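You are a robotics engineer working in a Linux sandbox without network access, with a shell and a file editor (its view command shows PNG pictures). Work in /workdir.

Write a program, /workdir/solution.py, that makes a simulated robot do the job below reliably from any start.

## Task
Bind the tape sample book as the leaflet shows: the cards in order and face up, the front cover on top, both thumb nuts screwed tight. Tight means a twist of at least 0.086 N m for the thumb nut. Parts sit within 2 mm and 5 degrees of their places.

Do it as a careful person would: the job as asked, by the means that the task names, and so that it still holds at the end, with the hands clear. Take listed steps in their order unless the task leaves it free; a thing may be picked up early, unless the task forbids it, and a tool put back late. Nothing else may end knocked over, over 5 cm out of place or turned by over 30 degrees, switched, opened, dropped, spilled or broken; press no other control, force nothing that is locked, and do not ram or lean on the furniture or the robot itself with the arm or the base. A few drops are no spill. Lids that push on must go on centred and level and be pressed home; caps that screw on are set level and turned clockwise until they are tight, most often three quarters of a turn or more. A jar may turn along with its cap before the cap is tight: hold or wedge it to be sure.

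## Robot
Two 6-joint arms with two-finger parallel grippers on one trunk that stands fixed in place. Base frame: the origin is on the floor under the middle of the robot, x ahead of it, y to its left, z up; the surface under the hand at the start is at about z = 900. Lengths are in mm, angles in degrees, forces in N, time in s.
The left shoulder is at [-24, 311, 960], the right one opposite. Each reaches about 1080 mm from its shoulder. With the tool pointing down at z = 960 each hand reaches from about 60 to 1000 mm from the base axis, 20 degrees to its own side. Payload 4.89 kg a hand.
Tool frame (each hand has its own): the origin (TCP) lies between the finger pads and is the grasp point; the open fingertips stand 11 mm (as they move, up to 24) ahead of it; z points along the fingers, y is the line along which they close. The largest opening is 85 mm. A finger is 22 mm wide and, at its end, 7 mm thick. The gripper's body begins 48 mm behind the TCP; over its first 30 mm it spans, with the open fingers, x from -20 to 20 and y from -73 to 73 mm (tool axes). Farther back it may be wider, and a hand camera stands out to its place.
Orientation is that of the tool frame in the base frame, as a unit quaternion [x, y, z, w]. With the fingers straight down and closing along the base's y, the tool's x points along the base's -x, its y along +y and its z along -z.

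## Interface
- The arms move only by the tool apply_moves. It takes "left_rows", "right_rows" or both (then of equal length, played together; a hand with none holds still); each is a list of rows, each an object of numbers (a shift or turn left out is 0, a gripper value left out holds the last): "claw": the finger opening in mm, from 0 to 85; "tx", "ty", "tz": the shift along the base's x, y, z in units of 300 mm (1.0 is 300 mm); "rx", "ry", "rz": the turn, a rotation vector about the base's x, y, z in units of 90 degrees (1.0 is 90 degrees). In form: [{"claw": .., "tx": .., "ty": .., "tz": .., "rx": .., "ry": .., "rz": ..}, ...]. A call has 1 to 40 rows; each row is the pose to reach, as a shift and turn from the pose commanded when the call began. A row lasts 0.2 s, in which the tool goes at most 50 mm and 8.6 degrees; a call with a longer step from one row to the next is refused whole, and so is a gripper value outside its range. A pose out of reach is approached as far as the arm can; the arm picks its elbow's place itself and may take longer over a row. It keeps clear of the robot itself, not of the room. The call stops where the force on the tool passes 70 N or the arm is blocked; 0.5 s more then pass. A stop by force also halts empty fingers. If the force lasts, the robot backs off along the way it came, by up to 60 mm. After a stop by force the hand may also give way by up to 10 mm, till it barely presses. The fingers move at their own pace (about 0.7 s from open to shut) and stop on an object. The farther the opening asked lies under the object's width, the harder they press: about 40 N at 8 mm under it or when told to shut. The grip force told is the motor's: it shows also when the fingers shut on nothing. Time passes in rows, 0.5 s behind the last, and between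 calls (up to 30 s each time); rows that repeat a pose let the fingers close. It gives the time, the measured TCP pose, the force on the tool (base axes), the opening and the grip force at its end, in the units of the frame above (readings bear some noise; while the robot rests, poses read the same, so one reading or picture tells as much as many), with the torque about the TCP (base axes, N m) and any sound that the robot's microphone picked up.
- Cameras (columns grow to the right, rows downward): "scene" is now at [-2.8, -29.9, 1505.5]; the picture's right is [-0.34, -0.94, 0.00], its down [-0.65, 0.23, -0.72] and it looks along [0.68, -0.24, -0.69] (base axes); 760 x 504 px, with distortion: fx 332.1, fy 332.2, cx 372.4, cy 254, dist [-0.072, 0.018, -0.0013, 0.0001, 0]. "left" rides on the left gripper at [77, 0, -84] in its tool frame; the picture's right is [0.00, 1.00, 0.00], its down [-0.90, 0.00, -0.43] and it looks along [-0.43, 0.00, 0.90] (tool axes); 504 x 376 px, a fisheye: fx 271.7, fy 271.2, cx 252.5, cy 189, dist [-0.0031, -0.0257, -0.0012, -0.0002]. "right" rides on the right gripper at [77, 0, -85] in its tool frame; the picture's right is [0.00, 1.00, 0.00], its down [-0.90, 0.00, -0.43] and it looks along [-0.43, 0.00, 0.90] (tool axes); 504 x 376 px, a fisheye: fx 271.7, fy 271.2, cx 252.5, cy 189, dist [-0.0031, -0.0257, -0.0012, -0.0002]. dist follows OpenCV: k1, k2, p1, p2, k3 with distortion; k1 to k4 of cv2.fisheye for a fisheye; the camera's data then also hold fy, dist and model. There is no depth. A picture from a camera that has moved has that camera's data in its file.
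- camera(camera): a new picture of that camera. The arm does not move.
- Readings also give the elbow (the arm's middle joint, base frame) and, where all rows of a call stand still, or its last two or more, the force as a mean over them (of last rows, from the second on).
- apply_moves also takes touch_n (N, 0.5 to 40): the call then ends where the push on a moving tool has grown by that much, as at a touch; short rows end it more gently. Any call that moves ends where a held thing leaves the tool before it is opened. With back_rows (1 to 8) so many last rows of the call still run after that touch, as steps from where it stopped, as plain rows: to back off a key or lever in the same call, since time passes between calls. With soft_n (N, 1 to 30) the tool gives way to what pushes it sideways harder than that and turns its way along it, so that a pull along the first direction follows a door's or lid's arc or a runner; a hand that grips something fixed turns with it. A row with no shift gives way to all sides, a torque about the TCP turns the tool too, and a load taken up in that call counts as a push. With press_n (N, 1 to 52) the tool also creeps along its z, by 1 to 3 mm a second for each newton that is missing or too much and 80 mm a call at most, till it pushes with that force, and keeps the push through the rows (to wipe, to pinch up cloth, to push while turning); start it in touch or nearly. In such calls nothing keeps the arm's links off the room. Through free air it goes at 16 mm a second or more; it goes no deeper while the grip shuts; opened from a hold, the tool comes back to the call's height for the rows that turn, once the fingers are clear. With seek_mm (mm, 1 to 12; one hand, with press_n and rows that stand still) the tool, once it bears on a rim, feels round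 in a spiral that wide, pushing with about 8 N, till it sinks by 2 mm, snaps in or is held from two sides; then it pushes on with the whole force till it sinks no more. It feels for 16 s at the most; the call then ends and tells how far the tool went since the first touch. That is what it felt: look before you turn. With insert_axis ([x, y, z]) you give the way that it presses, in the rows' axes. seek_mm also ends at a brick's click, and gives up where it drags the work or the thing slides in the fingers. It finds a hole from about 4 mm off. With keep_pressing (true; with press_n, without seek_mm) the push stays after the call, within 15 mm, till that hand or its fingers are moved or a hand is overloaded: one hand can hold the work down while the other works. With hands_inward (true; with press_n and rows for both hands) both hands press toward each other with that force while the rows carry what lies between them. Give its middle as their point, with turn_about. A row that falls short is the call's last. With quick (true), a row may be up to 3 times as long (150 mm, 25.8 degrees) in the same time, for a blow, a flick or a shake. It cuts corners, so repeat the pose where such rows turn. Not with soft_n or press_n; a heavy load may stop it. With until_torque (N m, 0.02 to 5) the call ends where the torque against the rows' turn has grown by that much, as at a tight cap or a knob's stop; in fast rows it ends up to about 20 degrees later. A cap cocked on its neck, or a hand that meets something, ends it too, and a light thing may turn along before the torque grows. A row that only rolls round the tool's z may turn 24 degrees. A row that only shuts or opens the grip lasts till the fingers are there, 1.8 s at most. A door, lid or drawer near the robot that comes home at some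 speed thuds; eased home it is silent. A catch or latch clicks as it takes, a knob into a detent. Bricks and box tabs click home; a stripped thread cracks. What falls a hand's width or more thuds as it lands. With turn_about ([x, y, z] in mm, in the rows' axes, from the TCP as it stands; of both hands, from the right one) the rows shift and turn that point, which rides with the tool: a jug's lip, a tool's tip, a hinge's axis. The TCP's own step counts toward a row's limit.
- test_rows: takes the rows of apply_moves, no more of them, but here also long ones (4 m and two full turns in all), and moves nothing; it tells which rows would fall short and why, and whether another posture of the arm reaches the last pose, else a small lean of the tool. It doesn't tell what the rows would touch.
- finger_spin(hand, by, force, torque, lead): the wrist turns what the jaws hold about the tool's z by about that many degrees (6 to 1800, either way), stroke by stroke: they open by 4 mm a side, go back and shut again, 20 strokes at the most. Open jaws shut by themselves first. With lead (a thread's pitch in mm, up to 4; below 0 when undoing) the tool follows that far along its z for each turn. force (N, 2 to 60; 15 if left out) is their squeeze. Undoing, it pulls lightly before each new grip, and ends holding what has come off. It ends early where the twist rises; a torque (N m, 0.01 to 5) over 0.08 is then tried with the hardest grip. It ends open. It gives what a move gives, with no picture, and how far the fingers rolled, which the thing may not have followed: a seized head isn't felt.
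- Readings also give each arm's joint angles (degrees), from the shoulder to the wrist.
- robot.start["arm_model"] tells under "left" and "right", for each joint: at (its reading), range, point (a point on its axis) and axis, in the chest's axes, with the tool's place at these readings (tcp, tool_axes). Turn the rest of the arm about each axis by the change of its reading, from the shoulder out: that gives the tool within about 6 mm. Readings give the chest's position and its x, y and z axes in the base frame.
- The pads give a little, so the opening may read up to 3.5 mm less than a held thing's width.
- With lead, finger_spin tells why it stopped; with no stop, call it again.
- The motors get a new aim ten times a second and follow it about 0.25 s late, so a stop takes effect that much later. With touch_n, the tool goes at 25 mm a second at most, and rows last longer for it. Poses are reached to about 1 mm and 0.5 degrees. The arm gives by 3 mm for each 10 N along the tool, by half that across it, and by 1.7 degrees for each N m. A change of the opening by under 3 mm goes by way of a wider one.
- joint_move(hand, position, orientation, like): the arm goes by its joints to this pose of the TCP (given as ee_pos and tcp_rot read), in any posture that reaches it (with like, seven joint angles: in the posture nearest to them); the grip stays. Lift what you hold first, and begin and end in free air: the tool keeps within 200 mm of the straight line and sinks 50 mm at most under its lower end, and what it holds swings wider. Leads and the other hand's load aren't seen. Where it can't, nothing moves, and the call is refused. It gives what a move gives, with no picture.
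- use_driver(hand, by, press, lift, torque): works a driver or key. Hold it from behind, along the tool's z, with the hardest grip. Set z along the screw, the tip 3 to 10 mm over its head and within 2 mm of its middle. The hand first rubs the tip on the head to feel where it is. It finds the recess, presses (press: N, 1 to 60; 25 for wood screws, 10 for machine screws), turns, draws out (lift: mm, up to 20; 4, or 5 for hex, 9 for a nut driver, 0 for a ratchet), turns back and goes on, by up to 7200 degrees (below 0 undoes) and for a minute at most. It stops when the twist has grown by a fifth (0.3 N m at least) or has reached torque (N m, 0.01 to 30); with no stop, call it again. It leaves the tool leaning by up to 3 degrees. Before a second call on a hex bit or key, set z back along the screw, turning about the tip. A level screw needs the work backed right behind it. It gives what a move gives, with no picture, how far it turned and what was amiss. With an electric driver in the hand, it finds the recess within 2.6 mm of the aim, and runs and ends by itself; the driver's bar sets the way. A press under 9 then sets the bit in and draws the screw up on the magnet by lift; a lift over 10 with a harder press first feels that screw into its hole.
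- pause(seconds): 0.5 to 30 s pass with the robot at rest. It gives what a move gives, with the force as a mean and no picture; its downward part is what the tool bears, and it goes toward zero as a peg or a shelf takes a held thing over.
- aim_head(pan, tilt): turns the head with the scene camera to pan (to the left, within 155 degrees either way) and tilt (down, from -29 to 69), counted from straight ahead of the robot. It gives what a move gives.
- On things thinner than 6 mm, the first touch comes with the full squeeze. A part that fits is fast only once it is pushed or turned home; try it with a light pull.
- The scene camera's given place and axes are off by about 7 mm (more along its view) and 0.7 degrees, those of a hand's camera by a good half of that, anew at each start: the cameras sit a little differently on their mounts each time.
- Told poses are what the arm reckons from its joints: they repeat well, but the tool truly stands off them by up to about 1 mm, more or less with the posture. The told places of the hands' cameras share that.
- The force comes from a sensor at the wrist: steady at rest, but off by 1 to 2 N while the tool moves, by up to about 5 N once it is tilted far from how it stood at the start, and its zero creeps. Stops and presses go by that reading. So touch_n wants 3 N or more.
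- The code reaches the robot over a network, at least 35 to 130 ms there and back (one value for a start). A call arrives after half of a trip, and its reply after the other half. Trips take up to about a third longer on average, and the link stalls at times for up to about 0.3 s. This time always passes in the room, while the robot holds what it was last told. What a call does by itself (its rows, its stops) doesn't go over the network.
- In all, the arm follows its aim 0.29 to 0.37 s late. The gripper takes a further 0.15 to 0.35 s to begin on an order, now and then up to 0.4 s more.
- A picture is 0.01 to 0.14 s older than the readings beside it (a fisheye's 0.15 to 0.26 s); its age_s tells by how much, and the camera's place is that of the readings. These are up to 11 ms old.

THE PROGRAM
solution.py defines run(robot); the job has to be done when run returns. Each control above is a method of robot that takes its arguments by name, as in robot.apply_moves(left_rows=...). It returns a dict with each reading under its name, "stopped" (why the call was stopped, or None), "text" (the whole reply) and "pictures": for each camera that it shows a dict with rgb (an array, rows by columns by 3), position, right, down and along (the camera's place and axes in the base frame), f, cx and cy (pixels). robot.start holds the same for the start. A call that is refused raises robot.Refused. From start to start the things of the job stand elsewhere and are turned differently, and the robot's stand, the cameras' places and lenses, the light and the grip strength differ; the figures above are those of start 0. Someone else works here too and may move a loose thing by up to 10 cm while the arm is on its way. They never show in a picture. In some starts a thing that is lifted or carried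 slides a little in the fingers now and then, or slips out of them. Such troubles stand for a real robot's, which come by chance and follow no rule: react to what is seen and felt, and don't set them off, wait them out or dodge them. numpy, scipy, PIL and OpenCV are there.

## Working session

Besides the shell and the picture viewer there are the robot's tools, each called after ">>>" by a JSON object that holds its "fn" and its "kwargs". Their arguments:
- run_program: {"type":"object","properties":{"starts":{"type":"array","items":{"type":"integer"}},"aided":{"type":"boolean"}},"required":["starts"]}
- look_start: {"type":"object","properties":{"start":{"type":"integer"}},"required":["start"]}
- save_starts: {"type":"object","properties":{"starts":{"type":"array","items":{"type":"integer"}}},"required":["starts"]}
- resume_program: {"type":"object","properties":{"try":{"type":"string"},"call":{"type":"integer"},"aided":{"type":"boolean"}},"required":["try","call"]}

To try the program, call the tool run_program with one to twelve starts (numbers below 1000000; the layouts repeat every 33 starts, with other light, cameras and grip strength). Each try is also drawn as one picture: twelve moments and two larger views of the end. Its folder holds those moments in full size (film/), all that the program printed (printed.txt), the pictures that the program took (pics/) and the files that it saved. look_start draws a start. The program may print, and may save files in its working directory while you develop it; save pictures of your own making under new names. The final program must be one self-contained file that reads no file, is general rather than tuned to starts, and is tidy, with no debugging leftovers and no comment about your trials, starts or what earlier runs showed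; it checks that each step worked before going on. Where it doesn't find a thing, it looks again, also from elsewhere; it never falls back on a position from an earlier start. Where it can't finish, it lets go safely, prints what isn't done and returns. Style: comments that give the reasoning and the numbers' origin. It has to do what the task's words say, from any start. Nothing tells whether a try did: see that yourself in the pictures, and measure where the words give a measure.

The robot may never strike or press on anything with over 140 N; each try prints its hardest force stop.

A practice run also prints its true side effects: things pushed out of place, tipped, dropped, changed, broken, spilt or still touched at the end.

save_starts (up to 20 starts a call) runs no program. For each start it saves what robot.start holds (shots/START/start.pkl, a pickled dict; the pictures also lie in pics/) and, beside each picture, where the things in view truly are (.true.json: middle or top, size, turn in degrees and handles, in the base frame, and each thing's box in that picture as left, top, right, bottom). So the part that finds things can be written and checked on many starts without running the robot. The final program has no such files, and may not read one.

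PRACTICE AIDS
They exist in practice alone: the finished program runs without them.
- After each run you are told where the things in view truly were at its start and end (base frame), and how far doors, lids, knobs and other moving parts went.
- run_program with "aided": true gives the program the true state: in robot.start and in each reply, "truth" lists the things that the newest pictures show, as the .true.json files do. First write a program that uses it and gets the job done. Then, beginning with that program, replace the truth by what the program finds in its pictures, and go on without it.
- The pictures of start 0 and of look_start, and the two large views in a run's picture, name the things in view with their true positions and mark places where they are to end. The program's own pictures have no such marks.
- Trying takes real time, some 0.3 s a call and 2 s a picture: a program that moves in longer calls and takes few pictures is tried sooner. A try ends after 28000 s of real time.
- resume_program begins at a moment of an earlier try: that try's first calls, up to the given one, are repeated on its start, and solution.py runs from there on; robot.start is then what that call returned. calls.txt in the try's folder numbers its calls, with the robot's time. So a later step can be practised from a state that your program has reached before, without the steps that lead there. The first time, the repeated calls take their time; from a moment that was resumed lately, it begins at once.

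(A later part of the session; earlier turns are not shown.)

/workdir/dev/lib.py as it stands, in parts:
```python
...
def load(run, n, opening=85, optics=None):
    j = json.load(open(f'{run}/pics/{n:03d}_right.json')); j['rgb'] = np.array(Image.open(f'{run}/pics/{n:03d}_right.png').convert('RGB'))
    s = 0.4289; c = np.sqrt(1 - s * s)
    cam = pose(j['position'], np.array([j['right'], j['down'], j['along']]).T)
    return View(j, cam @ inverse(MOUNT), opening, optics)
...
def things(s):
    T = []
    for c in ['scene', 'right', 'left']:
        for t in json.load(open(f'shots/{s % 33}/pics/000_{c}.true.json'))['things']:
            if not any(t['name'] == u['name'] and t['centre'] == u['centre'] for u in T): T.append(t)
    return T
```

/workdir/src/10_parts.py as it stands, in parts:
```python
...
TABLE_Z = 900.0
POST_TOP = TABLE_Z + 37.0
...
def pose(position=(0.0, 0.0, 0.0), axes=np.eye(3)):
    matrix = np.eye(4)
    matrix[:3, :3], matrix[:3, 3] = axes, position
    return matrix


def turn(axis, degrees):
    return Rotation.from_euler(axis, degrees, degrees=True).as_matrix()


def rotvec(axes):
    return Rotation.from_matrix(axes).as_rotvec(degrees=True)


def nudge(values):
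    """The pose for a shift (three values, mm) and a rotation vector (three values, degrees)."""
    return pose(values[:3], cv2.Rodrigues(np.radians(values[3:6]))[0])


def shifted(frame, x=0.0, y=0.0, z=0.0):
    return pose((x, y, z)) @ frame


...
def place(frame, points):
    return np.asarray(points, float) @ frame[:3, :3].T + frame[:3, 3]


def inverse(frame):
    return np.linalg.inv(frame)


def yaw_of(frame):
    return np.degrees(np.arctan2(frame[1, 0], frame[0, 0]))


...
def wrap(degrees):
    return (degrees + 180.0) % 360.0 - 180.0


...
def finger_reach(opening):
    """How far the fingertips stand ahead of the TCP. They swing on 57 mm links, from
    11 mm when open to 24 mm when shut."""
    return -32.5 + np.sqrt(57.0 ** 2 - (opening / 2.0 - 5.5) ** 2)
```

```bash
cd /workdir && ls dev runs && cat dev/lib.py && cat dev/head.py && cat dev/exp8.py && cat dev/exp9.py 2>/dev/null | head -120
```

```text
dev:
base.py
c1.py
c2.py
cam.py
col.py
col2.py
col3.py
exp1.py
exp2.py
exp3.py
exp4.py
exp5.py
exp6.py
exp7.py
exp8.py
exp9.py
head.py
lib.py
n1.py
n2.py
n3.py
n4.py
st.py
st2.py
st3.py
t1.py
t2.py

runs:
002_start1
004_start0
005_start0
005_start24
005_start30
005_start7
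006_start7
007_start7
008_start0
009_start0
010_start0
011_start0
012_start0
013_start0
014_start0
015_start0
import glob, pickle, os
os.chdir('/workdir')
exec(''.join(open(f).read() for f in sorted(glob.glob('/workdir/src/*.py'))))
np.set_printoptions(precision=2, suppress=True, linewidth=200)
def tool_of(d): return d['tool'] if 'tool' in d else pose(d['p'], Rotation.from_quat(d['q']).as_matrix())
def tpose(t, n): return lying(t['centre'][0], t['centre'][1], t['foot_top_z'][0] + THICK[n], t['yaw']) @ pose((0, 3.5 * (n in CARDS), 0))
def dataset(s):
    f = f'/tmp/ds{s}.pkl'
    D = pickle.load(open(f'runs/005_start{s}/D.pkl', 'rb')); T = {}; nuts = []
    for d in D:
        for t in d['truth']:
            T[t['name'].split()[0]] = t
            if t['name'] == 'thumb nut' and t['centre'] not in nuts: nuts.append(t['centre'])
    o = Optics(); V = [View(d['pic'], tool_of(d), d['w'], o) for d in D]
    o.wood = wood_hue(V[:4]); S = {n: tpose(T[n], n) for n in ORDER}
    if os.path.exists(f): o.error = pickle.load(open(f, 'rb'))
    else:
        calibrate(o, V[:7], S); pickle.dump(o.error, open(f, 'wb'))
    return D, V, S, np.array(nuts)
import json
from PIL import Image
def load(run, n, opening=85, optics=None):
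    j = json.load(open(f'{run}/pics/{n:03d}_right.json')); j['rgb'] = np.array(Image.open(f'{run}/pics/{n:03d}_right.png').convert('RGB'))
    s = 0.4289; c = np.sqrt(1 - s * s)
    cam = pose(j['position'], np.array([j['right'], j['down'], j['along']]).T)
    return View(j, cam @ inverse(MOUNT), opening, optics)
def numbers(run): return sorted(int(os.path.basename(f)[:3]) for f in glob.glob(f'{run}/pics/*_right.png'))
_d = pickle.load(open('shots/0/start.pkl', 'rb')); _p = _d['pictures']['right']
MOUNT = inverse(pose(_d['right_ee_pos'], Rotation.from_quat(_d['right_tcp_rot']).as_matrix())) @ pose(_p['position'], np.array([_p['right'], _p['down'], _p['along']]).T)
def things(s):
    T = []
    for c in ['scene', 'right', 'left']:
        for t in json.load(open(f'shots/{s % 33}/pics/000_{c}.true.json'))['things']:
            if not any(t['name'] == u['name'] and t['centre'] == u['centre'] for u in T): T.append(t)
    return T

import pickle
LOG = open('log.txt', 'w')
def log(*a): print(*a, file=LOG, flush=True)
def say(hand, tag):
    r = hand.reply
    log(tag, 't%.0f' % r['time_s'], r['right_ee_pos'], 'tip %.1f' % hand.tip_z(), 'F', r['right_ft_force'], 'Mz', r['right_moment'][2], 'w', r['right_grip_width'], r['right_finger_force'], 'j6', r['right_joint angles'][-1], (r['stopped'] or '')[11:70], [(k, r[k]) for k in r if 'sound' in k or 'heard' in k] or '')
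D = []
def shot(hand, tag):
    r = hand.robot.camera(camera='right')
    D.append(dict(name=tag, pic=r['pictures']['right'], tool=hand.tool, w=hand.opening, truth=r.get('truth')))
    pickle.dump(D, open('D.pkl', 'wb'))
    T = r['truth']
    T = T['things'] if isinstance(T, dict) else T
    log('   ', tag, [(t['name'][:5], t['centre'], t['yaw'], t['tilt']) for t in T if t['name'] == 'back cover' or (t['name'] == 'thumb nut' and t['centre'][2] > 915)])
    return T
def roll(hand, degrees, per_row, rest=0, **options):
    n = int(np.ceil(abs(degrees) / per_row))
    for first in range(0, n, 36):
        k = min(36, n - first)
        rows = [{"rz": -degrees / n * (i + 1) / 90} for i in range(k)]
        if hand._note(hand.robot.apply_moves(right_rows=rows + rows[-1:] * rest, **options))["stopped"]:
            return hand.reply["stopped"]
def j6(hand): return hand.reply['right_joint angles'][-1]
def twist(hand, n=6):
    return np.mean([hand._note(hand.robot.pause(seconds=0.5))['right_moment'][2] for _ in range(n)])
def left(hand, goal, claw=None, step=40.0, **options):
    r = hand.reply
    start = pose(r["left_ee_pos"], Rotation.from_quat(r["left_tcp_rot"]).as_matrix())
    d = goal[:3, 3] - start[:3, 3]; rv = rotvec(goal[:3, :3] @ start[:3, :3].T)
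    n = int(max(np.linalg.norm(d) / step, np.linalg.norm(rv) / 7)) + 1
    rows = [dict(zip(("tx", "ty", "tz", "rx", "ry", "rz"), (np.r_[d / 300, rv / 90] * min(1, (i + 1) / n)).tolist()), claw=0) for i in range(n + 1)]
    r = hand._note(hand.robot.apply_moves(left_rows=rows, **options))
    log('left', r['left_ee_pos'], goal[:3, 3].round(1), r['left_ft_force'], r['left_joint angles'], r['stopped'])
def run(robot):
    hand = Hand(robot)
    say(hand, 'start')
    hand.set_claw(28)
    hand.play([hand.tool] * 3)
    hand.move(at_height(hand.tool, 957.5))
    roll(hand, 0 - j6(hand), 23)
    say(hand, 'open')
    axes = turn("x", -35) @ turn("z", -90) @ DOWN
    tool = pose(np.array([595, -254, 929.0]) - 24 * axes[:, 2] - 11 * axes[:, 0], axes)
    left(hand, shifted(tool, x=-80, y=200, z=100))
    left(hand, shifted(tool, z=40))
    left(hand, shifted(tool, z=6))
    left(hand, shifted(tool, z=-7), step=2)
    shot(hand, 'held')
    robot.camera(camera='scene')
    for i in range(2):
        r = hand._note(robot.finger_spin(hand='right', by=720, lead=0.8, force=15, torque=0.15))
        say(hand, 'spin'); log(r['text'].split('head pan')[1], r['left_ft_force'])
        shot(hand, 'spin')
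    hand.set_claw(0)
    for i in range(8):
        roll(hand, 5, 2.5, rest=0)
        say(hand, 'more twist %.3f' % twist(hand, 3))
        if i % 2: shot(hand, 'm')
    hand.set_claw(30)
    hand.rise(40)
    left(hand, shifted(tool, z=40))
    shot(hand, 'end')
def twist(hand, n=6):
    return np.mean([hand._note(hand.robot.pause(seconds=0.5))['right_moment'][2] for _ in range(n)])
def left(hand, goal, claw=None, step=40.0, **options):
    r = hand.reply
    start = pose(r["left_ee_pos"], Rotation.from_quat(r["left_tcp_rot"]).as_matrix())
    d = goal[:3, 3] - start[:3, 3]; rv = rotvec(goal[:3, :3] @ start[:3, :3].T)
    n = int(max(np.linalg.norm(d) / step, np.linalg.norm(rv) / 7)) + 1
    rows = [dict(zip(("tx", "ty", "tz", "rx", "ry", "rz"), (np.r_[d / 300, rv / 90] * min(1, (i + 1) / n)).tolist()), claw=0) for i in range(n + 1)]
    r = hand._note(hand.robot.apply_moves(left_rows=rows, **options))
    log('left', r['left_ee_pos'], goal[:3, 3].round(1), r['left_ft_force'], r['left_joint angles'], r['stopped'])

def spin(hand, by, **kw):
    r = hand._note(hand.robot.finger_spin(hand='right', by=by, lead=0.8, force=15, **kw))
    say(hand, 'spin'); log('     ', r['fingers rolled'], r['strokes'], r['stopped'], r['left_ft_force'])
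    shot(hand, 'spin')

def run(robot):
    hand = Hand(robot)
    say(hand, 'start')
    hand.set_claw(28); say(hand, 'opened')
    hand.play([hand.tool] * 3); say(hand, 'rested')
    hand.move(at_height(hand.tool, 959.5)); say(hand, 'up')
    roll(hand, -150 - j6(hand), 23); say(hand, 'rolled')
    hand.move(at_height(hand.tool, 958)); say(hand, 'up')
    axes = turn("x", -35) @ turn("z", -90) @ DOWN
    def press(x, y, depth):
        tool = pose(np.array([x, y, 929.0]) - 24 * axes[:, 2] - 11 * axes[:, 0], axes)
        left(hand, shifted(tool, z=30))
        left(hand, shifted(tool, z=6))
        left(hand, shifted(tool, z=-depth), step=2)
        return tool
    left(hand, pose((515, -50, 1055), axes))
    tool = press(595, -254, 7)
    spin(hand, 720, torque=0.2)
    left(hand, shifted(tool, z=30))
    roll(hand, -150 - j6(hand), 23)
    shot(hand, 'released')
    tool = press(612, -274, 4)
    spin(hand, 720, torque=0.2)
    hand.set_claw(30)
    hand.rise(40)
    left(hand, shifted(tool, x=-50, y=200, z=100))
    roll(hand, -j6(hand), 23)
    shot(hand, 'end')
    for by in (40, 100, 200):
        spin(hand, by)
```

View /workdir/start0/pics/000_scene.png

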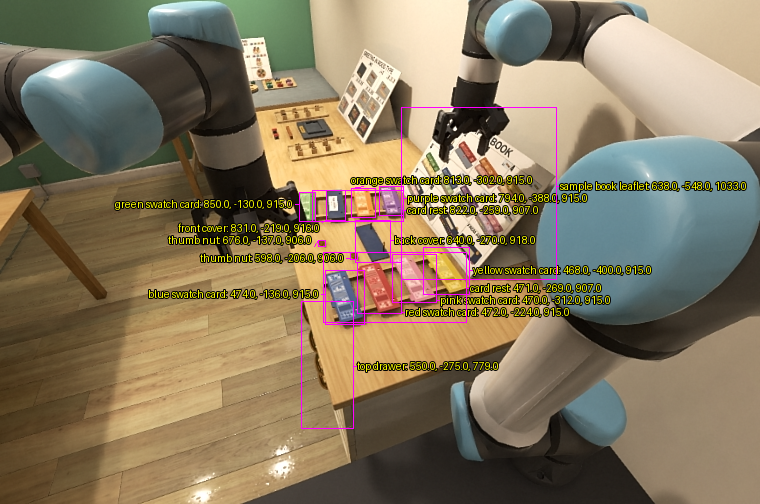

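```bash
cd /workdir && cat > dev/l1.py <<'E'
exec(open('/workdir/dev/lib.py').read())
for s in range(33):
    T = things(s); g = lambda n: [t for t in T if t['name'].startswith(n)]
    b = g('back')[0] if g('back') else None
    f = lambda t: '(%4.0f %4.0f %4.0f)' % (t['centre'][0], t['centre'][1], t['yaw'])
    rests = sorted(g('card rest'), key=lambda t: t['centre'][0])
    print('%2d' % s, 'book', f(b) if b else None, 'rests', *map(f, rests), 'nuts', *['(%4.0f %4.0f)' % tuple(t['centre'][:2]) for t in g('thumb')], 'leaf', *map(f, g('sample')))
print(json.dumps(things(0)[0]))
print(set(t['name'] for s in range(33) for t in things(s)))
E
python3 dev/l1.py; cat runs/008_start0/calls.txt | tail -5; sed -n 1,40p runs/008_start0/printed.txt
```

```text
 0 book ( 640 -270  180) rests ( 471 -269  179) ( 822 -259  168) nuts ( 598 -206) ( 676 -137) leaf ( 638 -548 -180)
 1 book ( 669 -387  175) rests ( 479 -357 -179) nuts ( 736 -255) ( 657 -297) leaf ( 650 -641  179)
 2 book ( 649 -310  143) rests ( 351 -267  173) ( 860 -259 -179) nuts ( 742 -210) ( 614 -124) leaf ( 656 -542 -179)
 3 book ( 682 -274  -71) rests ( 470 -248 -179) nuts ( 590 -234) ( 667 -131) leaf ( 629 -548  180)
 4 book ( 645 -362  173) rests ( 436 -350  174) nuts ( 656 -232) ( 577 -248) leaf ( 640 -644  180)
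 5 book ( 629 -400  173) rests ( 339 -357 -174) nuts ( 514 -339) ( 442 -329) leaf
 6 book ( 673 -270 -153) rests ( 387 -255  173) nuts ( 708 -165) ( 566 -218) leaf ( 640 -544  180)
 7 book ( 594 -460  166) rests ( 320 -390 -171) nuts ( 633 -314) ( 506 -318) leaf
 8 book ( 581 -307   -6) rests ( 380 -256 -175) nuts ( 620 -204) ( 565 -134) leaf ( 640 -544  180)
 9 book ( 620 -298  163) rests ( 441 -258  176) nuts ( 678 -124) ( 626 -118) leaf ( 645 -550 -179)
10 book ( 643 -324 -173) rests ( 384 -357  178) nuts ( 707 -234) ( 490 -351) leaf ( 628 -643  178)
11 book ( 689 -294 -175) rests ( 461 -246 -167) ( 866 -235  176) nuts ( 723 -179) ( 634 -193) leaf ( 676 -542 -180)
12 book ( 613 -363 -148) rests ( 430 -348  168) nuts ( 686 -249) ( 578 -239) leaf ( 627 -646 -179)
13 book ( 672 -247  175) rests ( 363 -250  176) ( 896 -259  171) nuts ( 783 -204) ( 715 -156) leaf ( 640 -544  180)
14 book ( 624 -401 -172) rests ( 368 -399 -168) nuts ( 741 -306) ( 561 -291) leaf ( 640 -694  180)
15 book ( 574 -358  176) rests ( 342 -286 -179) nuts ( 635 -257) ( 568 -258) leaf ( 614 -597  179)
16 book ( 671 -320  174) rests ( 405 -300  177) nuts ( 536 -205) ( 653 -181) leaf ( 610 -591  179)
17 book ( 630 -298  171) rests ( 443 -294 -169) nuts ( 663 -218) ( 563 -205) leaf ( 629 -601 -179)
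18 book ( 609 -275 -178) rests ( 324 -308 -178) ( 858 -294  178) nuts ( 533 -197) ( 576 -185) leaf ( 567 -593  180)
19 book ( 599 -316 -175) rests ( 399 -289 -176) nuts ( 723 -241) ( 631 -189) leaf ( 648 -593  178)
20 book ( 613 -316 -154) rests ( 412 -288 -178) nuts ( 676 -164) ( 662 -233) leaf ( 624 -589 -180)
21 book ( 686 -304  174) rests ( 484 -250 -168) nuts ( 644 -225) ( 786 -243) leaf ( 690 -544  180)
22 book ( 721 -319 -170) rests ( 504 -299  167) ( 892 -298  178) nuts ( 649 -254) ( 772 -231) leaf ( 689 -588  180)
23 book ( 657 -332 -123) rests ( 437 -254  179) nuts ( 542 -284) ( 629 -143) leaf ( 622 -549  180)
24 book ( 661 -369 -146) rests ( 457 -356  172) nuts ( 748 -228) ( 763 -267) leaf ( 665 -646 -179)
25 book ( 627 -233   -4) rests ( 366 -273  174) nuts ( 766 -232) ( 483 -277) leaf ( 687 -549 -180)
26 book ( 684 -305 -171) rests ( 472 -301 -174) nuts ( 614 -191) ( 675 -185) leaf ( 697 -596  180)
27 book ( 641 -393   20) rests ( 413 -358  174) nuts ( 604 -203) ( 610 -315) leaf ( 611 -650  179)
28 book ( 671 -258 -154) rests ( 472 -239 -179) nuts ( 734 -152) ( 642 -142) leaf ( 649 -548 -180)
29 book ( 621 -394   14) rests ( 329 -396  169) nuts ( 647 -314) ( 578 -289) leaf ( 590 -694  180)
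30 book ( 647 -336   97) rests ( 503 -302  167) nuts ( 719 -278) ( 732 -320) leaf ( 679 -599 -179)
31 book ( 720 -293 -154) rests ( 468 -266  176) nuts ( 722 -129) ( 577 -200) leaf ( 668 -549  180)
32 book ( 559 -380  -16) rests ( 344 -284 -179) nuts ( 585 -215) ( 471 -197) leaf ( 590 -594  180)
{"name": "back cover", "centre": [640.0, -270.0, 918.0], "size": [150.0, 52.0, 37.0], "yaw": 180.0, "tilt": 0, "foot_top_z": [900.0, 937.0], "box": [355, 220, 390, 262]}
{'top drawer', 'blue swatch card', 'back cover', 'thumb nut', 'sample book leaflet', 'green swatch card', 'orange swatch card', 'purple swatch card', 'front cover', 'card rest', 'yellow swatch card', 'pink swatch card', 'red swatch card'}
154 229.9 s apply_moves
155 230.8 s apply_moves
156 232.3 s apply_moves
157 233.9 s apply_moves
158 234.0 s camera
cal 0.21472419846568946 [-4.02  1.57 -2.56 -0.29  0.02 -0.02  0.49 -0.05  0.09 -0.13] (np.float64(-444.0), np.float64(420.0), np.float64(852.0))
red grip 0.0 0.0 False book [ 639.83 -268.9   905.39] yaw 179.93 tilt 0.67 share 0.94 [22, 19, 43, 46]
  card [ 471.47 -226.38  917.75] yaw 178.71 tilt 0.06 share 0.99 [21, 22, 47, 39]
  down None
  width 52.1 31.5 [-0.5, 0.0, 0.2]
  carry None
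  held [ 639.98 -267.85  961.99] yaw 179.81 tilt 0.46 share 0.96 [22, 0, 27, 21] gap 1.16 [1.000e-02 1.380e+00 1.401e+01]
  held [ 640.07 -267.95  944.33] yaw 179.80 tilt 0.81 share 0.99 [22, 0, 30, 20] gap 1.08 [-0.26  1.81 13.89]
  held [ 639.6  -269.3   943.37] yaw -179.76 tilt 0.92 share 0.99 [22, 0, 28, 21] gap 0.69 [-0.02  1.54 13.77]
  held [ 639.12 -268.81  944.49] yaw 179.82 tilt 0.90 share 1.00 [22, 0, 26, 21] gap 0.76 [ 0.25  1.39 13.68]
  in None [0.3, -0.6, 0.1] 926.2789741041202
  on None [0.2, 0.1, -0.4] 905.1789741041201
orange grip 0.0 0.0 False book [ 640.56 -269.34  907.75] yaw 179.76 tilt 0.36 share 0.92 [22, 20, 39, 39]
  card [ 812.21 -304.28  917.42] yaw 167.76 tilt 0.24 share 1.00 [22, 22, 47, 40]
  down None
  width 52.1 31.3 [-0.2, -0.3, 0.1]
  carry None
  held [ 640.36 -268.1   961.66] yaw 179.35 tilt 0.45 share 1.01 [22, 0, 31, 24] gap 1.62 [ 0.41  1.55 14.43]
  held [ 640.01 -269.14  944.36] yaw 179.86 tilt 0.23 share 0.97 [22, 0, 28, 24] gap 0.59 [ 0.55  1.48 14.34]
  held [ 640.85 -269.58  943.21] yaw 179.84 tilt 0.95 share 0.95 [20, 0, 26, 25] gap 0.44 [ 0.71  1.24 14.39]
  held [ 640.84 -269.12  944.57] yaw 179.85 tilt 0.40 share 0.96 [20, 0, 27, 25] gap 0.43 [ 0.72  1.54 14.07]
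  in None [0.4, 0.1, -0.1] 927.2569941096618
  on stopped in row 4 (right hand): the force on the tool changed by as much as was asked; the commanded pose now lies on the row's line, as far along as the tool got [0.2, -0.2, -0.2] 924.2569941096618
yellow grip 0.0 3.0 False book [ 640.53 -269.34  910.56] yaw 179.58 tilt 0.65 share 0.98 [22, 19, 47, 40]
  card [ 467.62 -402.42  917.68] yaw 178.68 tilt 0.09 share 1.00 [22, 22, 47, 39]
  down None
  width 52.1 31.7 [-0.1, -0.6, -0.1]
  carry None
  held [ 641.33 -267.55  962.01] yaw 179.48 tilt 0.23 share 0.99 [22, 0, 24, 28] gap 2.02 [-3.19  1.   14.5 ]
  held [ 640.53 -269.24  943.32] yaw 179.47 tilt 0.59 share 0.97 [22, 0, 28, 27] gap 0.20 [-3.08  1.75 14.48]
  in None [0.0, -0.6, 0.3] 928.7794263810094
  on None [-0.1, -0.3, -0.2] 910.5794263810094
green grip 0.0 0.0 True book [ 640.27 -269.33  913.6 ] yaw 179.48 tilt 0.56 share 0.98 [22, 20, 46, 39]
  card [ 849.45 -131.76  918.28] yaw 167.76 tilt 0.27 share 1.00 [22, 22, 47, 40]
  down None
  width 58.9 31.3 [-0.2, -0.3, 0.0]
  carry None
  held [ 639.84 -267.37  961.8 ] yaw 179.71 tilt 0.56 share 1.02 [22, 0, 31, 34] gap 2.18 [-0.08 -1.92 13.11]
  held [ 640.86 -269.11  943.95] yaw 179.19 tilt 0.41 share 1.01 [22, 0, 27, 36] gap 0.70 [-0.59 -2.13 12.95]
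  held [ 640.16 -269.91  943.67] yaw 179.70 tilt 0.27 share 0.99 [22, 0, 28, 35] gap 0.77 [-0.17 -1.79 13.12]
```

```bash
cd /workdir && ls runs/008_start0 runs/008_start0/pics | head -80; python3 - <<'E'
import pickle
d = pickle.load(open('/workdir/shots/0/start.pkl','rb'))
print(d.keys())
print(d['arm_model']['left'])
print(d['arm_model']['right'])
for s in range(33):
    d = pickle.load(open(f'/workdir/shots/{s}/start.pkl','rb'))
    print(s, d['left_ee_pos'], d['left_tcp_rot'], d['right_ee_pos'], d['right_tcp_rot'], d['left_joint angles'][0], d['right_joint angles'][0], d['head pan, tilt'])
E
```

```text
runs/008_start0:
calls.txt
film
film.png
pics
printed.txt
solution.py

runs/008_start0/pics:
000_left.json
000_left.png
000_right.json
000_right.png
000_scene.json
000_scene.png
006_right.json
006_right.png
008_right.json
008_right.png
011_right.json
011_right.png
013_right.json
013_right.png
016_right.json
016_right.png
018_right.json
018_right.png
022_right.json
022_right.png
026_right.json
026_right.png
028_right.json
028_right.png
035_right.json
035_right.png
037_right.json
037_right.png
039_right.json
039_right.png
041_right.json
041_right.png
049_right.json
049_right.png
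052_right.json
052_right.png
058_right.json
058_right.png
061_right.json
061_right.png
063_right.json
063_right.png
065_right.json
065_right.png
073_right.json
073_right.png
075_right.json
075_right.png
082_right.json
082_right.png
084_right.json
084_right.png
090_right.json
090_right.png
093_right.json
093_right.png
099_right.json
099_right.png
101_right.json
101_right.png
103_right.json
103_right.png
105_right.json
105_right.png
112_right.json
112_right.png
115_right.json
115_right.png
121_right.json
121_right.png
123_right.json
dict_keys(['stopped', 'text', 'time_s', 'left_ee_pos', 'left_tcp_rot', 'left_ft_force', 'left_moment', 'left_grip_width', 'left_finger_force', 'left_joint angles', 'left_elbow', 'right_ee_pos', 'right_tcp_rot', 'right_ft_force', 'right_moment', 'right_grip_width', 'right_finger_force', 'right_joint angles', 'right_elbow', 'chest position', 'chest axes', 'head pan, tilt', 'pictures', 'arm_model'])
{'at': [37.51, 3.58, 0.0, 80.45, 84.04, 89.99, 37.48], 'range': [[-170.0, 170.0], [-95.0, 112.0], [0.0, 0.0], [2.0, 164.0], [-66.0, 273.0], [-170.0, 170.0], [-175.0, 175.0]], 'point': [[60.0, 420.0, 0.0], [-24.0, 310.5, 0.0], [-24.0, 310.5, 0.0], [76.8, 398.3, 424.2], [386.0, 160.9, 465.0], [308.7, 60.2, 465.0], [388.1, -0.7, 365.0]], 'axis': [[0.0, 0.0, -1.0], [0.6089, 0.7933, 0.0], [0.0, 0.0, 0.0], [0.6089, 0.7933, 0.0], [-0.6089, -0.7933, 0.0], [0.7933, -0.6089, 0.0002], [-0.0001, 0.0002, 1.0]], 'slides': [False, False, False, False, False, False, False], 'tcp': [388.1, -0.8, 222.9], 'tool_axes': [[-1.0, 0.0004, -0.0001], [0.0004, 1.0, -0.0002], [0.0001, -0.0002, -1.0]]}
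{'at': [-18.6, -4.33, 0.0, 87.09, 82.78, 90.01, -18.57], 'range': [[-170.0, 170.0], [-95.0, 112.0], [0.0, 0.0], [2.0, 164.0], [-66.0, 273.0], [-170.0, 170.0], [-175.0, 175.0]], 'point': [[60.0, -420.0, 0.0], [104.0, -289.2, 0.0], [104.0, -289.2, 0.0], [31.8, -403.1, 423.8], [400.4, -527.2, 473.2], [440.9, -406.8, 473.2], [535.7, -438.7, 373.2]], 'axis': [[0.0, 0.0, 1.0], [0.319, 0.9478, 0.0], [0.0, 0.0, 0.0], [0.319, 0.9478, 0.0], [-0.319, -0.9478, 0.0], [-0.9478, 0.319, -0.0003], [0.0003, -0.0002, -1.0]], 'slides': [False, False, False, False, False, False, False], 'tcp': [535.8, -438.8, 231.2], 'tool_axes': [[-1.0, 0.0006, -0.0003], [0.0006, 1.0, -0.0002], [0.0003, -0.0002, -1.0]]}
0 [388.2, -0.6, 1182.9] [0.0, 1.0, 0.0, 0.0] [535.7, -438.8, 1191.1] [0.0, 1.0, 0.0, 0.0] 37.5 -18.6 [-19.8, 43.6]
1 [387.9, 11.7, 1242.6] [0.0, 1.0, 0.0, 0.0] [466.0, -560.6, 1172.2] [0.0, 1.0, -0.001, 0.002] 36.4 -37.3 [-29.5, 42.0]
2 [385.3, 42.9, 1204.8] [-0.002, 1.0, -0.003, 0.0] [553.1, -487.4, 1132.6] [0.001, 1.0, 0.001, 0.0] 33.5 -23.4 [-23.2, 46.8]
3 [470.3, 62.4, 1152.1] [0.0, 1.0, 0.0, 0.0] [417.4, -374.7, 1161.4] [0.001, 1.0, 0.0, 0.002] 26.8 -14.6 [-17.5, 44.3]
4 [387.3, -28.0, 1195.4] [-0.001, 1.0, 0.0, 0.001] [434.5, -466.0, 1146.9] [0.0, 1.0, 0.0, 0.0] 39.9 -27.8 [-28.2, 42.9]
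5 [388.5, -8.5, 1224.6] [0.0, 1.0, -0.001, 0.002] [228.4, -313.9, 1203.8] [0.0, 1.0, 0.0, 0.001] 38.2 -10.0 [-29.4, 46.7]
6 [474.2, 21.9, 1156.0] [0.0, 1.0, 0.0, 0.0] [392.0, -400.8, 1233.0] [0.0, 1.0, 0.0, 0.0] 30.4 -20.5 [-22.7, 45.4]
7 [387.0, -29.5, 1238.9] [0.0, 1.0, -0.001, 0.0] [314.6, -355.1, 1150.7] [0.0, 1.0, 0.0, 0.001] 40.0 -16.3 [-30.4, 47.4]
8 [388.0, 7.7, 1222.1] [0.001, 1.0, 0.0, 0.0] [387.7, -404.6, 1188.7] [0.0, 1.0, 0.0, 0.0] 36.8 -21.5 [-21.7, 46.7]
9 [467.8, 77.9, 1195.9] [0.0, 1.0, 0.0, 0.0] [498.7, -518.8, 1198.3] [0.0, 1.0, 0.0, 0.001] 25.4 -30.0 [-21.0, 44.2]
10 [474.5, -1.2, 1135.3] [0.0, 1.0, 0.0, 0.0] [464.8, -492.6, 1216.2] [0.0, 1.0, 0.0, 0.0] 32.3 -29.2 [-28.4, 44.4]
11 [386.2, 39.7, 1230.3] [0.001, 1.0, 0.0, 0.0] [583.5, -449.3, 1134.5] [0.001, 1.0, 0.0, 0.001] 33.9 -18.0 [-23.2, 45.9]
12 [471.4, -54.0, 1136.0] [0.0, 1.0, 0.0, -0.001] [395.1, -397.4, 1220.6] [0.0, 1.0, 0.001, 0.0] 36.7 -19.7 [-33.9, 43.9]
13 [467.9, 76.9, 1179.1] [0.001, 1.0, 0.0, -0.001] [554.6, -399.7, 1152.2] [0.0, 1.0, 0.0, -0.001] 25.5 -13.3 [-27.4, 47.2]
14 [382.7, -66.2, 1194.9] [0.0, 1.0, 0.0, 0.0] [468.4, -523.3, 1207.1] [-0.001, 1.0, 0.0, 0.0] 43.2 -32.7 [-30.7, 45.2]
15 [471.9, 45.1, 1135.2] [0.0, 1.0, -0.001, 0.001] [424.9, -365.7, 1241.5] [0.0, 1.0, 0.0, 0.001] 28.4 -12.9 [-24.5, 46.9]
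16 [387.9, 11.7, 1191.5] [0.0, 1.0, 0.0, -0.001] [439.0, -479.4, 1234.3] [0.0, 1.0, 0.0, 0.0] 36.4 -29.3 [-22.1, 44.5]
17 [473.9, -12.4, 1137.9] [0.0, 1.0, 0.0, 0.0] [420.9, -370.2, 1223.3] [0.0, 1.0, -0.001, 0.0] 33.3 -13.7 [-27.2, 45.7]
18 [385.9, 37.3, 1231.7] [0.0, 1.0, -0.001, 0.0] [516.0, -425.0, 1153.3] [0.0, 1.0, 0.0, 0.0] 34.1 -17.8 [-28.9, 47.8]
19 [385.5, 46.7, 1187.4] [0.0, 1.0, 0.0, 0.0] [496.8, -427.7, 1197.2] [0.0, 1.0, 0.0, 0.0] 33.2 -18.9 [-29.0, 46.9]
20 [388.2, 9.7, 1194.6] [-0.001, 1.0, 0.0, 0.001] [551.2, -463.9, 1188.3] [0.002, 1.0, 0.0, 0.0] 36.6 -20.9 [-26.7, 44.6]
21 [474.4, 2.4, 1165.5] [0.001, 1.0, 0.0, 0.001] [440.8, -417.3, 1207.8] [-0.001, 1.0, 0.0, -0.001] 32.1 -20.2 [-18.2, 43.3]
22 [469.4, 64.2, 1154.9] [0.0, 1.0, 0.0, 0.0] [559.8, -442.9, 1150.8] [0.0, 1.0, 0.0, 0.0] 26.7 -18.1 [-28.0, 42.9]
23 [383.9, 55.3, 1219.3] [0.0, 1.0, 0.0, 0.0] [414.0, -437.6, 1227.9] [0.0, 1.0, -0.001, 0.0] 32.4 -25.0 [-24.0, 45.7]
24 [474.1, 14.1, 1174.8] [0.0, 1.0, 0.0, 0.0] [488.8, -479.6, 1135.3] [0.0, 1.0, 0.0, 0.0] 31.0 -26.0 [-27.1, 42.1]
25 [474.4, -5.0, 1135.3] [0.0, 1.0, 0.0, 0.0] [472.1, -403.2, 1191.0] [0.0, 1.0, 0.0, 0.0] 32.7 -16.6 [-23.7, 45.9]
26 [474.4, 4.8, 1173.4] [0.0, 1.0, 0.0, 0.0] [464.9, -408.7, 1240.1] [0.0, 1.0, -0.001, 0.0] 31.8 -17.6 [-21.9, 43.8]
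27 [470.6, -58.4, 1144.8] [0.0, 1.0, 0.0, 0.0] [391.3, -401.3, 1203.9] [0.0, 1.0, 0.001, -0.002] 37.1 -20.6 [-32.4, 44.2]
28 [473.6, 27.8, 1144.4] [0.0, 1.0, 0.0, 0.0] [460.8, -419.4, 1202.3] [0.0, 1.0, -0.001, 0.0] 29.9 -19.4 [-20.6, 44.1]
29 [385.7, -44.0, 1193.4] [0.0, 1.0, 0.0, 0.0] [375.5, -416.5, 1189.2] [0.0, 1.0, 0.0, 0.0] 41.3 -24.5 [-36.6, 44.9]
30 [474.1, 7.4, 1158.9] [0.0, 1.0, 0.0, 0.0] [472.1, -406.1, 1211.8] [0.0, 1.0, -0.001, 0.001] 31.6 -17.0 [-27.4, 42.3]
31 [383.8, 57.0, 1213.7] [0.0, 1.0, 0.0, 0.0] [440.3, -431.2, 1237.1] [0.0, 1.0, 0.0, 0.001] 32.3 -22.3 [-21.4, 43.0]
32 [474.2, 20.6, 1149.4] [0.002, 1.0, -0.001, 0.001] [380.0, -412.5, 1238.9] [0.001, 1.0, -0.001, -0.001] 30.5 -23.3 [-26.7, 47.0]
```

```bash
cd /workdir && python3 - <<'E'
from PIL import Image
ns=[6,11,16,26,28,35,37,41]
im=Image.new('RGB',(504*3,376*2))
for i,n in enumerate([8,11,16,26,28,37]):
    im.paste(Image.open(f'runs/008_start0/pics/{n:03d}_right.png'),((i%3)*504,(i//3)*376))
im.save('/tmp/m.png')
E
sed -n 1,60p runs/008_start0/calls.txt | tr '\n' ';'
```

```text
1 2.5 s apply_moves;2 3.5 s apply_moves;3 5.6 s apply_moves;4 7.5 s apply_moves;5 7.5 s camera;6 9.6 s apply_moves;7 9.7 s camera;8 12.0 s apply_moves;9 12.1 s camera;10 14.2 s apply_moves;11 14.2 s camera;12 20.5 s apply_moves;13 20.6 s camera;14 25.2 s apply_moves;15 25.3 s camera;16 30.0 s apply_moves;17 33.1 s apply_moves;18 33.1 s camera;19 41.3 s apply_moves;20 42.6 s apply_moves;21 42.8 s camera;22 45.5 s apply_moves;23 45.6 s camera;24 47.3 s apply_moves;25 49.6 s apply_moves;26 51.3 s apply_moves;27 54.5 s apply_moves;28 54.6 s camera;29 56.4 s apply_moves;30 56.4 s camera;31 57.6 s apply_moves;32 57.6 s camera;33 58.8 s apply_moves;34 58.9 s camera;35 60.0 s apply_moves;36 62.7 s apply_moves;37 65.3 s apply_moves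;38 66.8 s apply_moves;39 69.3 s apply_moves;40 69.4 s camera;41 72.1 s apply_moves;42 72.2 s camera;43 73.9 s apply_moves;44 76.2 s apply_moves;45 77.8 s apply_moves;46 81.1 s apply_moves;47 81.1 s camera;48 82.9 s apply_moves;49 82.9 s camera;50 84.1 s apply_moves;51 84.1 s camera;52 85.3 s apply_moves;53 85.3 s camera;54 86.5 s apply_moves;55 89.1 s apply_moves;56 90.4 s apply_moves;57 92.1 s apply_moves;58 94.2 s apply_moves;59 94.3 s camera;60 97.2 s apply_moves;
```

View /tmp/m.png

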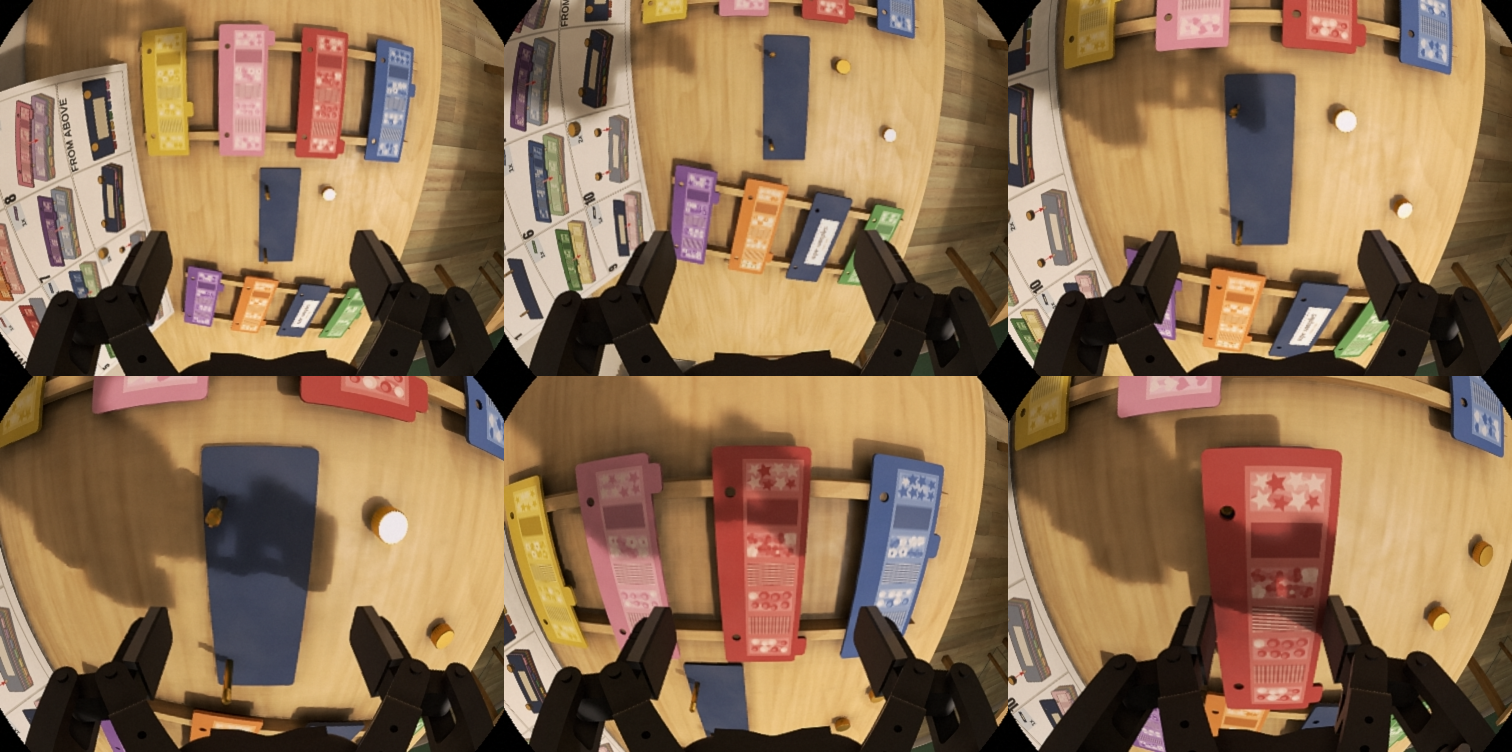

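```bash
cd /workdir && cp -r src src_proto && cat > src/30_arm.py <<'E'


# --------------------------------------------------------------------------
# The arms
# --------------------------------------------------------------------------
DOWN = np.diag([-1.0, 1.0, -1.0])      # fingers down, camera on the robot's side
# From robot.start["arm_model"], for the right arm: the base joint's place, the wrist's offset to
# the left of the arm's plane, upper arm plus forearm, and the two wrist links.
ARM_BASE = np.array([60.0, -420.0, 960.0])
WRIST_OFFSET, ARM_LENGTH, WRIST_LINK, TOOL_LENGTH = 134.0, 817.0, 100.0, 242.0
ROLL_LIMIT = 175.0
# The shoulder's housing hangs level with the table top. With the base joint turned outward by
# 30 degrees it meets the edge of a table that stands as near as the robot's stand allows.
BASE_LIMIT = -28.0
# The fingertips travel at this height: over the posts with their nuts, and no higher.
TRAVEL_Z = POST_TOP + 18.0


class Trouble(Exception):
    """A step did not work; the message says why."""


def hand_boxes(opening):
    """One half of the hand (y above 0) as boxes in tool axes, each as two opposite corners:
    fingertip, finger, knuckle, links, body with wrist, camera."""
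    half, tip = opening / 2, finger_reach(opening)
    return np.array([[(-11, half, tip - 15), (11, half + 8, tip)],
                     [(-11, half, tip - 38), (11, half + 14, tip - 15)],
                     [(-20, 0, -48), (20, half + 32, tip - 38)],
                     [(-20, 0, -78), (20, max(half + 32, 62), -48)],
                     [(-42, 0, -290), (42, 42, -78)],
                     [(40, 0, -115), (100, 25, -65)]], float)


def hand_points(opening):
    """Points all over the hand, in tool axes."""
    shares = np.array(list(itertools.product((0, 1), (0, 1), np.linspace(0, 1, 5))))
    points = np.vstack([low + shares * (high - low) for low, high in hand_boxes(opening)])
    return np.vstack([points, points * (1, -1, 1)])


def hand_gap(tool, opening, points):
    """How near the hand at tool comes to any of these points."""
    local = place(inverse(tool), points)[:, None]
    local[..., 1] = np.abs(local[..., 1])
    boxes = hand_boxes(opening)
    outside = np.maximum(np.maximum(boxes[:, 0] - local, local - boxes[:, 1]), 0)
    return np.linalg.norm(outside, axis=-1).min(initial=np.inf)


def tip_height(tool, opening):
    """The height of the fingers' lowest corner; a finger is 22 mm wide and 7 mm thick."""
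    return (tool[2, 3] + finger_reach(opening) * tool[2, 2]
            - 11.0 * abs(tool[2, 0]) - (opening / 2 + 7.0) * abs(tool[2, 1]))


def upright(x, y, tips_z, yaw, opening):
    """The tool's pose with the fingers straight down and their tips at this height."""
    return pose((x, y, tips_z + finger_reach(opening)), turn("z", yaw) @ DOWN)


def leaning(corner, azimuth, lean, opening, camera_below):
    """The tool's pose with the fingers' lowest edge at corner and the wrist leaning towards azimuth."""
    axes = turn("z", azimuth) @ turn("y", lean) @ turn("z", 180 * camera_below) @ DOWN
    return pose(corner - axes @ (11.0 if camera_below else -11.0, 0.0, finger_reach(opening)), axes)


class Hand:
    """One arm: where its tool is, where it may go, and its moves."""

    def __init__(self, robot, side):
        self.robot, self.side, self.leaflet = robot, side, None
        self.mirror = np.diag([1.0, 1.0 if side == "right" else -1.0, 1.0, 1.0])
        self._note(robot.start)

    def _note(self, reply, aim=None):
        """Takes the readings and returns why the call stopped. Rows count from the commanded
        pose (aim), which the tool misses by a chance 0.5 mm; so a reading corrects the aim by
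        a quarter only, unless it is far off or the call was stopped."""
        def reading(name):
            return reply[f"{self.side}_{name}"]

        self.tool = pose(reading("ee_pos"), Rotation.from_quat(reading("tcp_rot")).as_matrix())
        self.opening, self.force, self.moment = reading("grip_width"), reading("ft_force"), reading("moment")
        self.aim = self.tool
        if aim is not None and not reply["stopped"]:
            off = inverse(aim) @ self.tool
            shift, swing = off[:3, 3], rotvec(off[:3, :3])
            if np.linalg.norm(shift) < 2.0 and np.linalg.norm(swing) < 1.2:
                self.aim = aim @ nudge(np.r_[shift, swing] / 4)
        return reply["stopped"]

    def tip_z(self):
        return tip_height(self.tool, self.opening)

    # ---- where the arm can go --------------------------------------------
    def posture(self, tool):
        """For a tool pose: the base joint, the roll joint, and where the forearm ends.
        The left arm is worked out as the right one's mirror image."""
        tool = self.mirror @ tool @ self.mirror
        wrist = tool[:3, 3] - TOOL_LENGTH * tool[:3, 2]
        dx, dy = wrist[:2] - ARM_BASE[:2]
        base = np.arctan2(dy, dx) - np.arcsin(min(1.0, WRIST_OFFSET / np.hypot(dx, dy)))
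        left = np.array([-np.sin(base), np.cos(base), 0.0])
        link = np.cross(left, tool[:3, 2])
        link /= np.linalg.norm(link)
        roll = np.arctan2(np.cross(link, tool[:3, 0]) @ tool[:3, 2], link @ tool[:3, 0])
        return np.degrees(base), np.degrees(roll), wrist + WRIST_LINK * link - WRIST_OFFSET * left

    def can_be(self, tool, opening, spare=1.0):
        """Whether the arm reaches tool clear of its limits, the table's edge and the leaflet.
        Plans ask for more to spare than the moves that carry them out."""
        base, roll, forearm = self.posture(tool)
        if (base < BASE_LIMIT - 1 + spare or abs(roll) > ROLL_LIMIT - 1 - 2 * spare
                or np.linalg.norm(forearm - ARM_BASE) > ARM_LENGTH - 4 - 6 * spare):
            return False
        if self.leaflet is None:
            return True
        # The leaflet's face leans back by 36 degrees. The forearm's end is a ball of 70 mm.
        y, x_from, x_to = self.leaflet
        points = np.vstack([place(tool, hand_points(opening)), self.mirror[:3, :3] @ forearm])
        before = 0.81 * (points[:, 1] - y) + 0.59 * (points[:, 2] - TABLE_Z)
        beside = np.maximum(x_from - points[:, 0], points[:, 0] - x_to)
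        gaps = np.hypot(np.maximum(before, 0), np.maximum(beside, 0))
        return bool(min(gaps.min(), gaps[-1] - 70.0) > 3 + 3 * spare)

    def way(self, start, goal, step=40.0, swing=7.5):
        """Poses from start to goal, at most step mm and swing degrees apart, easing in and out.
        The roll goes the way that the wrist's stops allow, which may be the long one."""
        cross = np.cross(start[:3, 2], goal[:3, 2])
        lean = cross * np.arcsin(min(1.0, np.linalg.norm(cross))) / (np.linalg.norm(cross) + 1e-12)
        roll = yaw_of((cv2.Rodrigues(lean)[0] @ start[:3, :3]).T @ goal[:3, :3])
        (base0, roll0, _), (base1, roll1, _) = self.posture(start), self.posture(goal)
        by_joints = ((roll1 - base1) - (roll0 - base0)) * self.mirror[1, 1]
        roll = by_joints + wrap(roll - by_joints)
        shift = goal[:3, 3] - start[:3, 3]
        count = max(np.linalg.norm(shift) / step, np.hypot(np.degrees(np.linalg.norm(lean)), roll) / swing)
        strides = np.ones(max(1, int(np.ceil(count))))
        if len(strides) > 1:
            strides = np.r_[0.5, strides[1:], 0.5]
        return [pose(start[:3, 3] + t * shift, cv2.Rodrigues(t * lean)[0] @ start[:3, :3] @ turn("z", t * roll))
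                for t in np.cumsum(strides) / strides.sum()]

    def can_follow(self, frames, opening, spare=1.0):
        rolls = [self.posture(frame)[1] for frame in frames]
        return np.abs(np.diff(rolls)).max(initial=0) < 90 and all(self.can_be(f, opening, spare) for f in frames)

    # ---- moves -----------------------------------------------------------
    def play(self, frames, claw=None, **options):
        """Runs through these tool poses. Returns why it stopped early, or None."""
        # 20 rows turn by 150 degrees at most, so no rotation vector wraps round.
        for first in range(0, len(frames), 20):
            rows, part = [], frames[first:first + 20]
            for frame in part:
                values = np.r_[(frame[:3, 3] - self.aim[:3, 3]) / 300, rotvec(frame[:3, :3] @ self.aim[:3, :3].T) / 90]
                rows.append(dict(zip(("tx", "ty", "tz", "rx", "ry", "rz"), values.tolist())))
                if claw is not None:
                    rows[-1]["claw"] = float(claw)
            stopped = self._note(self.robot.apply_moves(**{f"{self.side}_rows": rows}, **options), part[-1])
            if stopped:
                return stopped
        return None

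    def follow(self, frames, claw=None):
        """Plays poses through free air. It rests at the end, since pictures are 0.25 s old."""
        stopped = self.play(frames + frames[-1:], claw)
        if stopped or np.linalg.norm(self.tool[:3, 3] - frames[-1][:3, 3]) > 8.0:
            raise Trouble(stopped or f"the {self.side} arm fell short")

    def move(self, goal, claw=None, step=40.0, swing=7.5):
        self.follow(self.way(self.aim, goal, step, swing), claw)

    def rise(self, by, step=15.0):
        self.move(shifted(self.aim, z=by), step=step)

    def lower(self, goal, step, force=4.0):
        """Goes down to goal, or until something bears; returns how far above goal it ends.
        The force reading is noisy in motion, so a touch counts when it comes twice at one height."""
        for _ in range(8):
            before = self.tool[2, 3]
            stopped = self.play(self.way(self.aim, goal, step), touch_n=force)
            if not stopped or before - self.tool[2, 3] < 0.6:
                break
        return self.tool[2, 3] - goal[2, 3]

    def set_claw(self, opening):
        self.play([self.aim] * 2, np.clip(opening, 0.0, 85.0))

    def travel(self, goal, claw=None, step=40.0):
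        """Up to the travel height, across, and down to goal. A large turn is made well to the
        left of the leaflet, and as far left as the shoulder needs."""
        opening = self.opening if claw is None else claw

        def raised(tool):
            return shifted(tool, z=max(0.0, TRAVEL_Z - tip_height(tool, min(opening, self.opening))))

        start, end = raised(self.aim), raised(goal)
        routes = [[start, end]] if np.linalg.norm(rotvec(start[:3, :3].T @ end[:3, :3])) < 25 else []
        height = max(start[2, 3], end[2, 3]) + 5
        for left, near in itertools.product((0.0, 60.0, 120.0, 180.0), (end, start)):
            y = near[1, 3] if self.leaflet is None else max(near[1, 3], self.leaflet[0] + 110.0)
            hub = (np.clip(near[0, 3], 450.0, 750.0), y + left, height)
            routes.append([start, pose(hub, start[:3, :3]), pose(hub, end[:3, :3]), end])
        if start[2, 3] > self.aim[2, 3] + 1.0:
            self.move(start, step=15.0)
        for route in routes:
            stops = [self.aim] + route[1:] + [goal]
            legs = [self.way(a, b, step) for a, b in zip(stops, stops[1:]) if not np.allclose(a, b, atol=1e-6)]
            frames = [frame for leg in legs for frame in leg + leg[-1:]][:-1] or [goal]
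            if self.can_follow(frames, opening, spare=0.0):
                return self.follow(frames, claw)
        raise Trouble("there is no clear way for the arm")

    def spin(self, degrees, torque):
        """Turns a nut in strokes, following its thread. Returns why it stopped, and how far it turned."""
        reply = self.robot.finger_spin(hand=self.side, by=degrees, force=15, torque=torque,
                                       lead=float(np.copysign(NUT_PITCH, degrees)))
        return self._note(reply), reply["fingers rolled"]

    def rest(self):
        """Stands still for a moment, which gives steady force readings."""
        self._note(self.robot.pause(seconds=0.6), self.aim)
E
grep -n "fingers rolled\|strokes" -r runs/015_start0/log.txt | head; grep -n "spin" -A1 runs/015_start0/log.txt | head -30
```

```text
11:spin t404 [689.3, -286.2, 957.9] tip 933.7 F [-0.3, -0.1, 0.0] Mz -0.01 w 26.5 0.1 j6 -93.2 t the wrist rose to the torque asked for 
12-      155.0 4 the twist at the wrist rose to the torque asked for [-1.0, 3.2, 11.4]
13:    spin [('back ', [640.0, -268.0, 918.0], 178.0, 0), ('thumb', [689.0, -287.0, 935.0], 152.0, 0)]
14-left [594.1, -250.3, 978.3] [ 595.  -249.2  985. ] [-1.3, 0.4, -1.0] [34.5, 41.6, 0.0, 68.8, 131.7, 61.6, -50.0] None
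--
19:spin t422 [688.5, -286.3, 958.0] tip 933.7 F [-0.6, 0.5, -0.6] Mz -0.01 w 26.5 0.1 j6 -135.9 t the wrist rose to the torque asked for 
20-      1.0 2 the twist at the wrist rose to the torque asked for [-0.5, 1.8, 6.3]
21:    spin [('back ', [640.0, -268.0, 918.0], 178.0, 0), ('thumb', [690.0, -287.0, 935.0], 150.0, 0)]
22-left [561.3, -69.3, 1050.9] [ 562.   -69.2 1055. ] [-1.3, 0.5, -1.0] [22.3, 18.4, 0.0, 92.4, 125.6, 57.9, -63.2] None
--
24:spin t432 [688.8, -286.1, 997.9] tip 973.5 F [0.2, -0.4, -0.4] Mz -0.01 w 0.0 28.4 j6 -0.8 e shut, and hold nothing 
25-      0.0 0 the jaws are shut, and hold nothing [-0.8, 0.4, -0.5]
26:    spin [('back ', [639.0, -267.0, 918.0], 178.0, 0), ('thumb', [689.0, -286.0, 935.0], 149.0, 0)]
27:spin t435 [688.8, -286.1, 997.9] tip 973.5 F [0.0, -0.2, -0.4] Mz 0.0 w 0.0 28.4 j6 -0.8 e shut, and hold nothing 
28-      0.0 0 the jaws are shut, and hold nothing [-0.9, 0.5, -0.5]
29:    spin [('back ', [639.0, -267.0, 918.0], 178.0, 0), ('thumb', [689.0, -286.0, 935.0], 149.0, 0)]
30:spin t437 [688.8, -286.1, 997.9] tip 973.5 F [-0.1, -0.1, -0.3] Mz 0.0 w 0.0 28.5 j6 -0.8 e shut, and hold nothing 
31-      0.0 0 the jaws are shut, and hold nothing [-1.0, 0.2, -0.4]
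32:    spin [('back ', [639.0, -267.0, 918.0], 178.0, 0), ('thumb', [689.0, -286.0, 935.0], 149.0, 0)]
```

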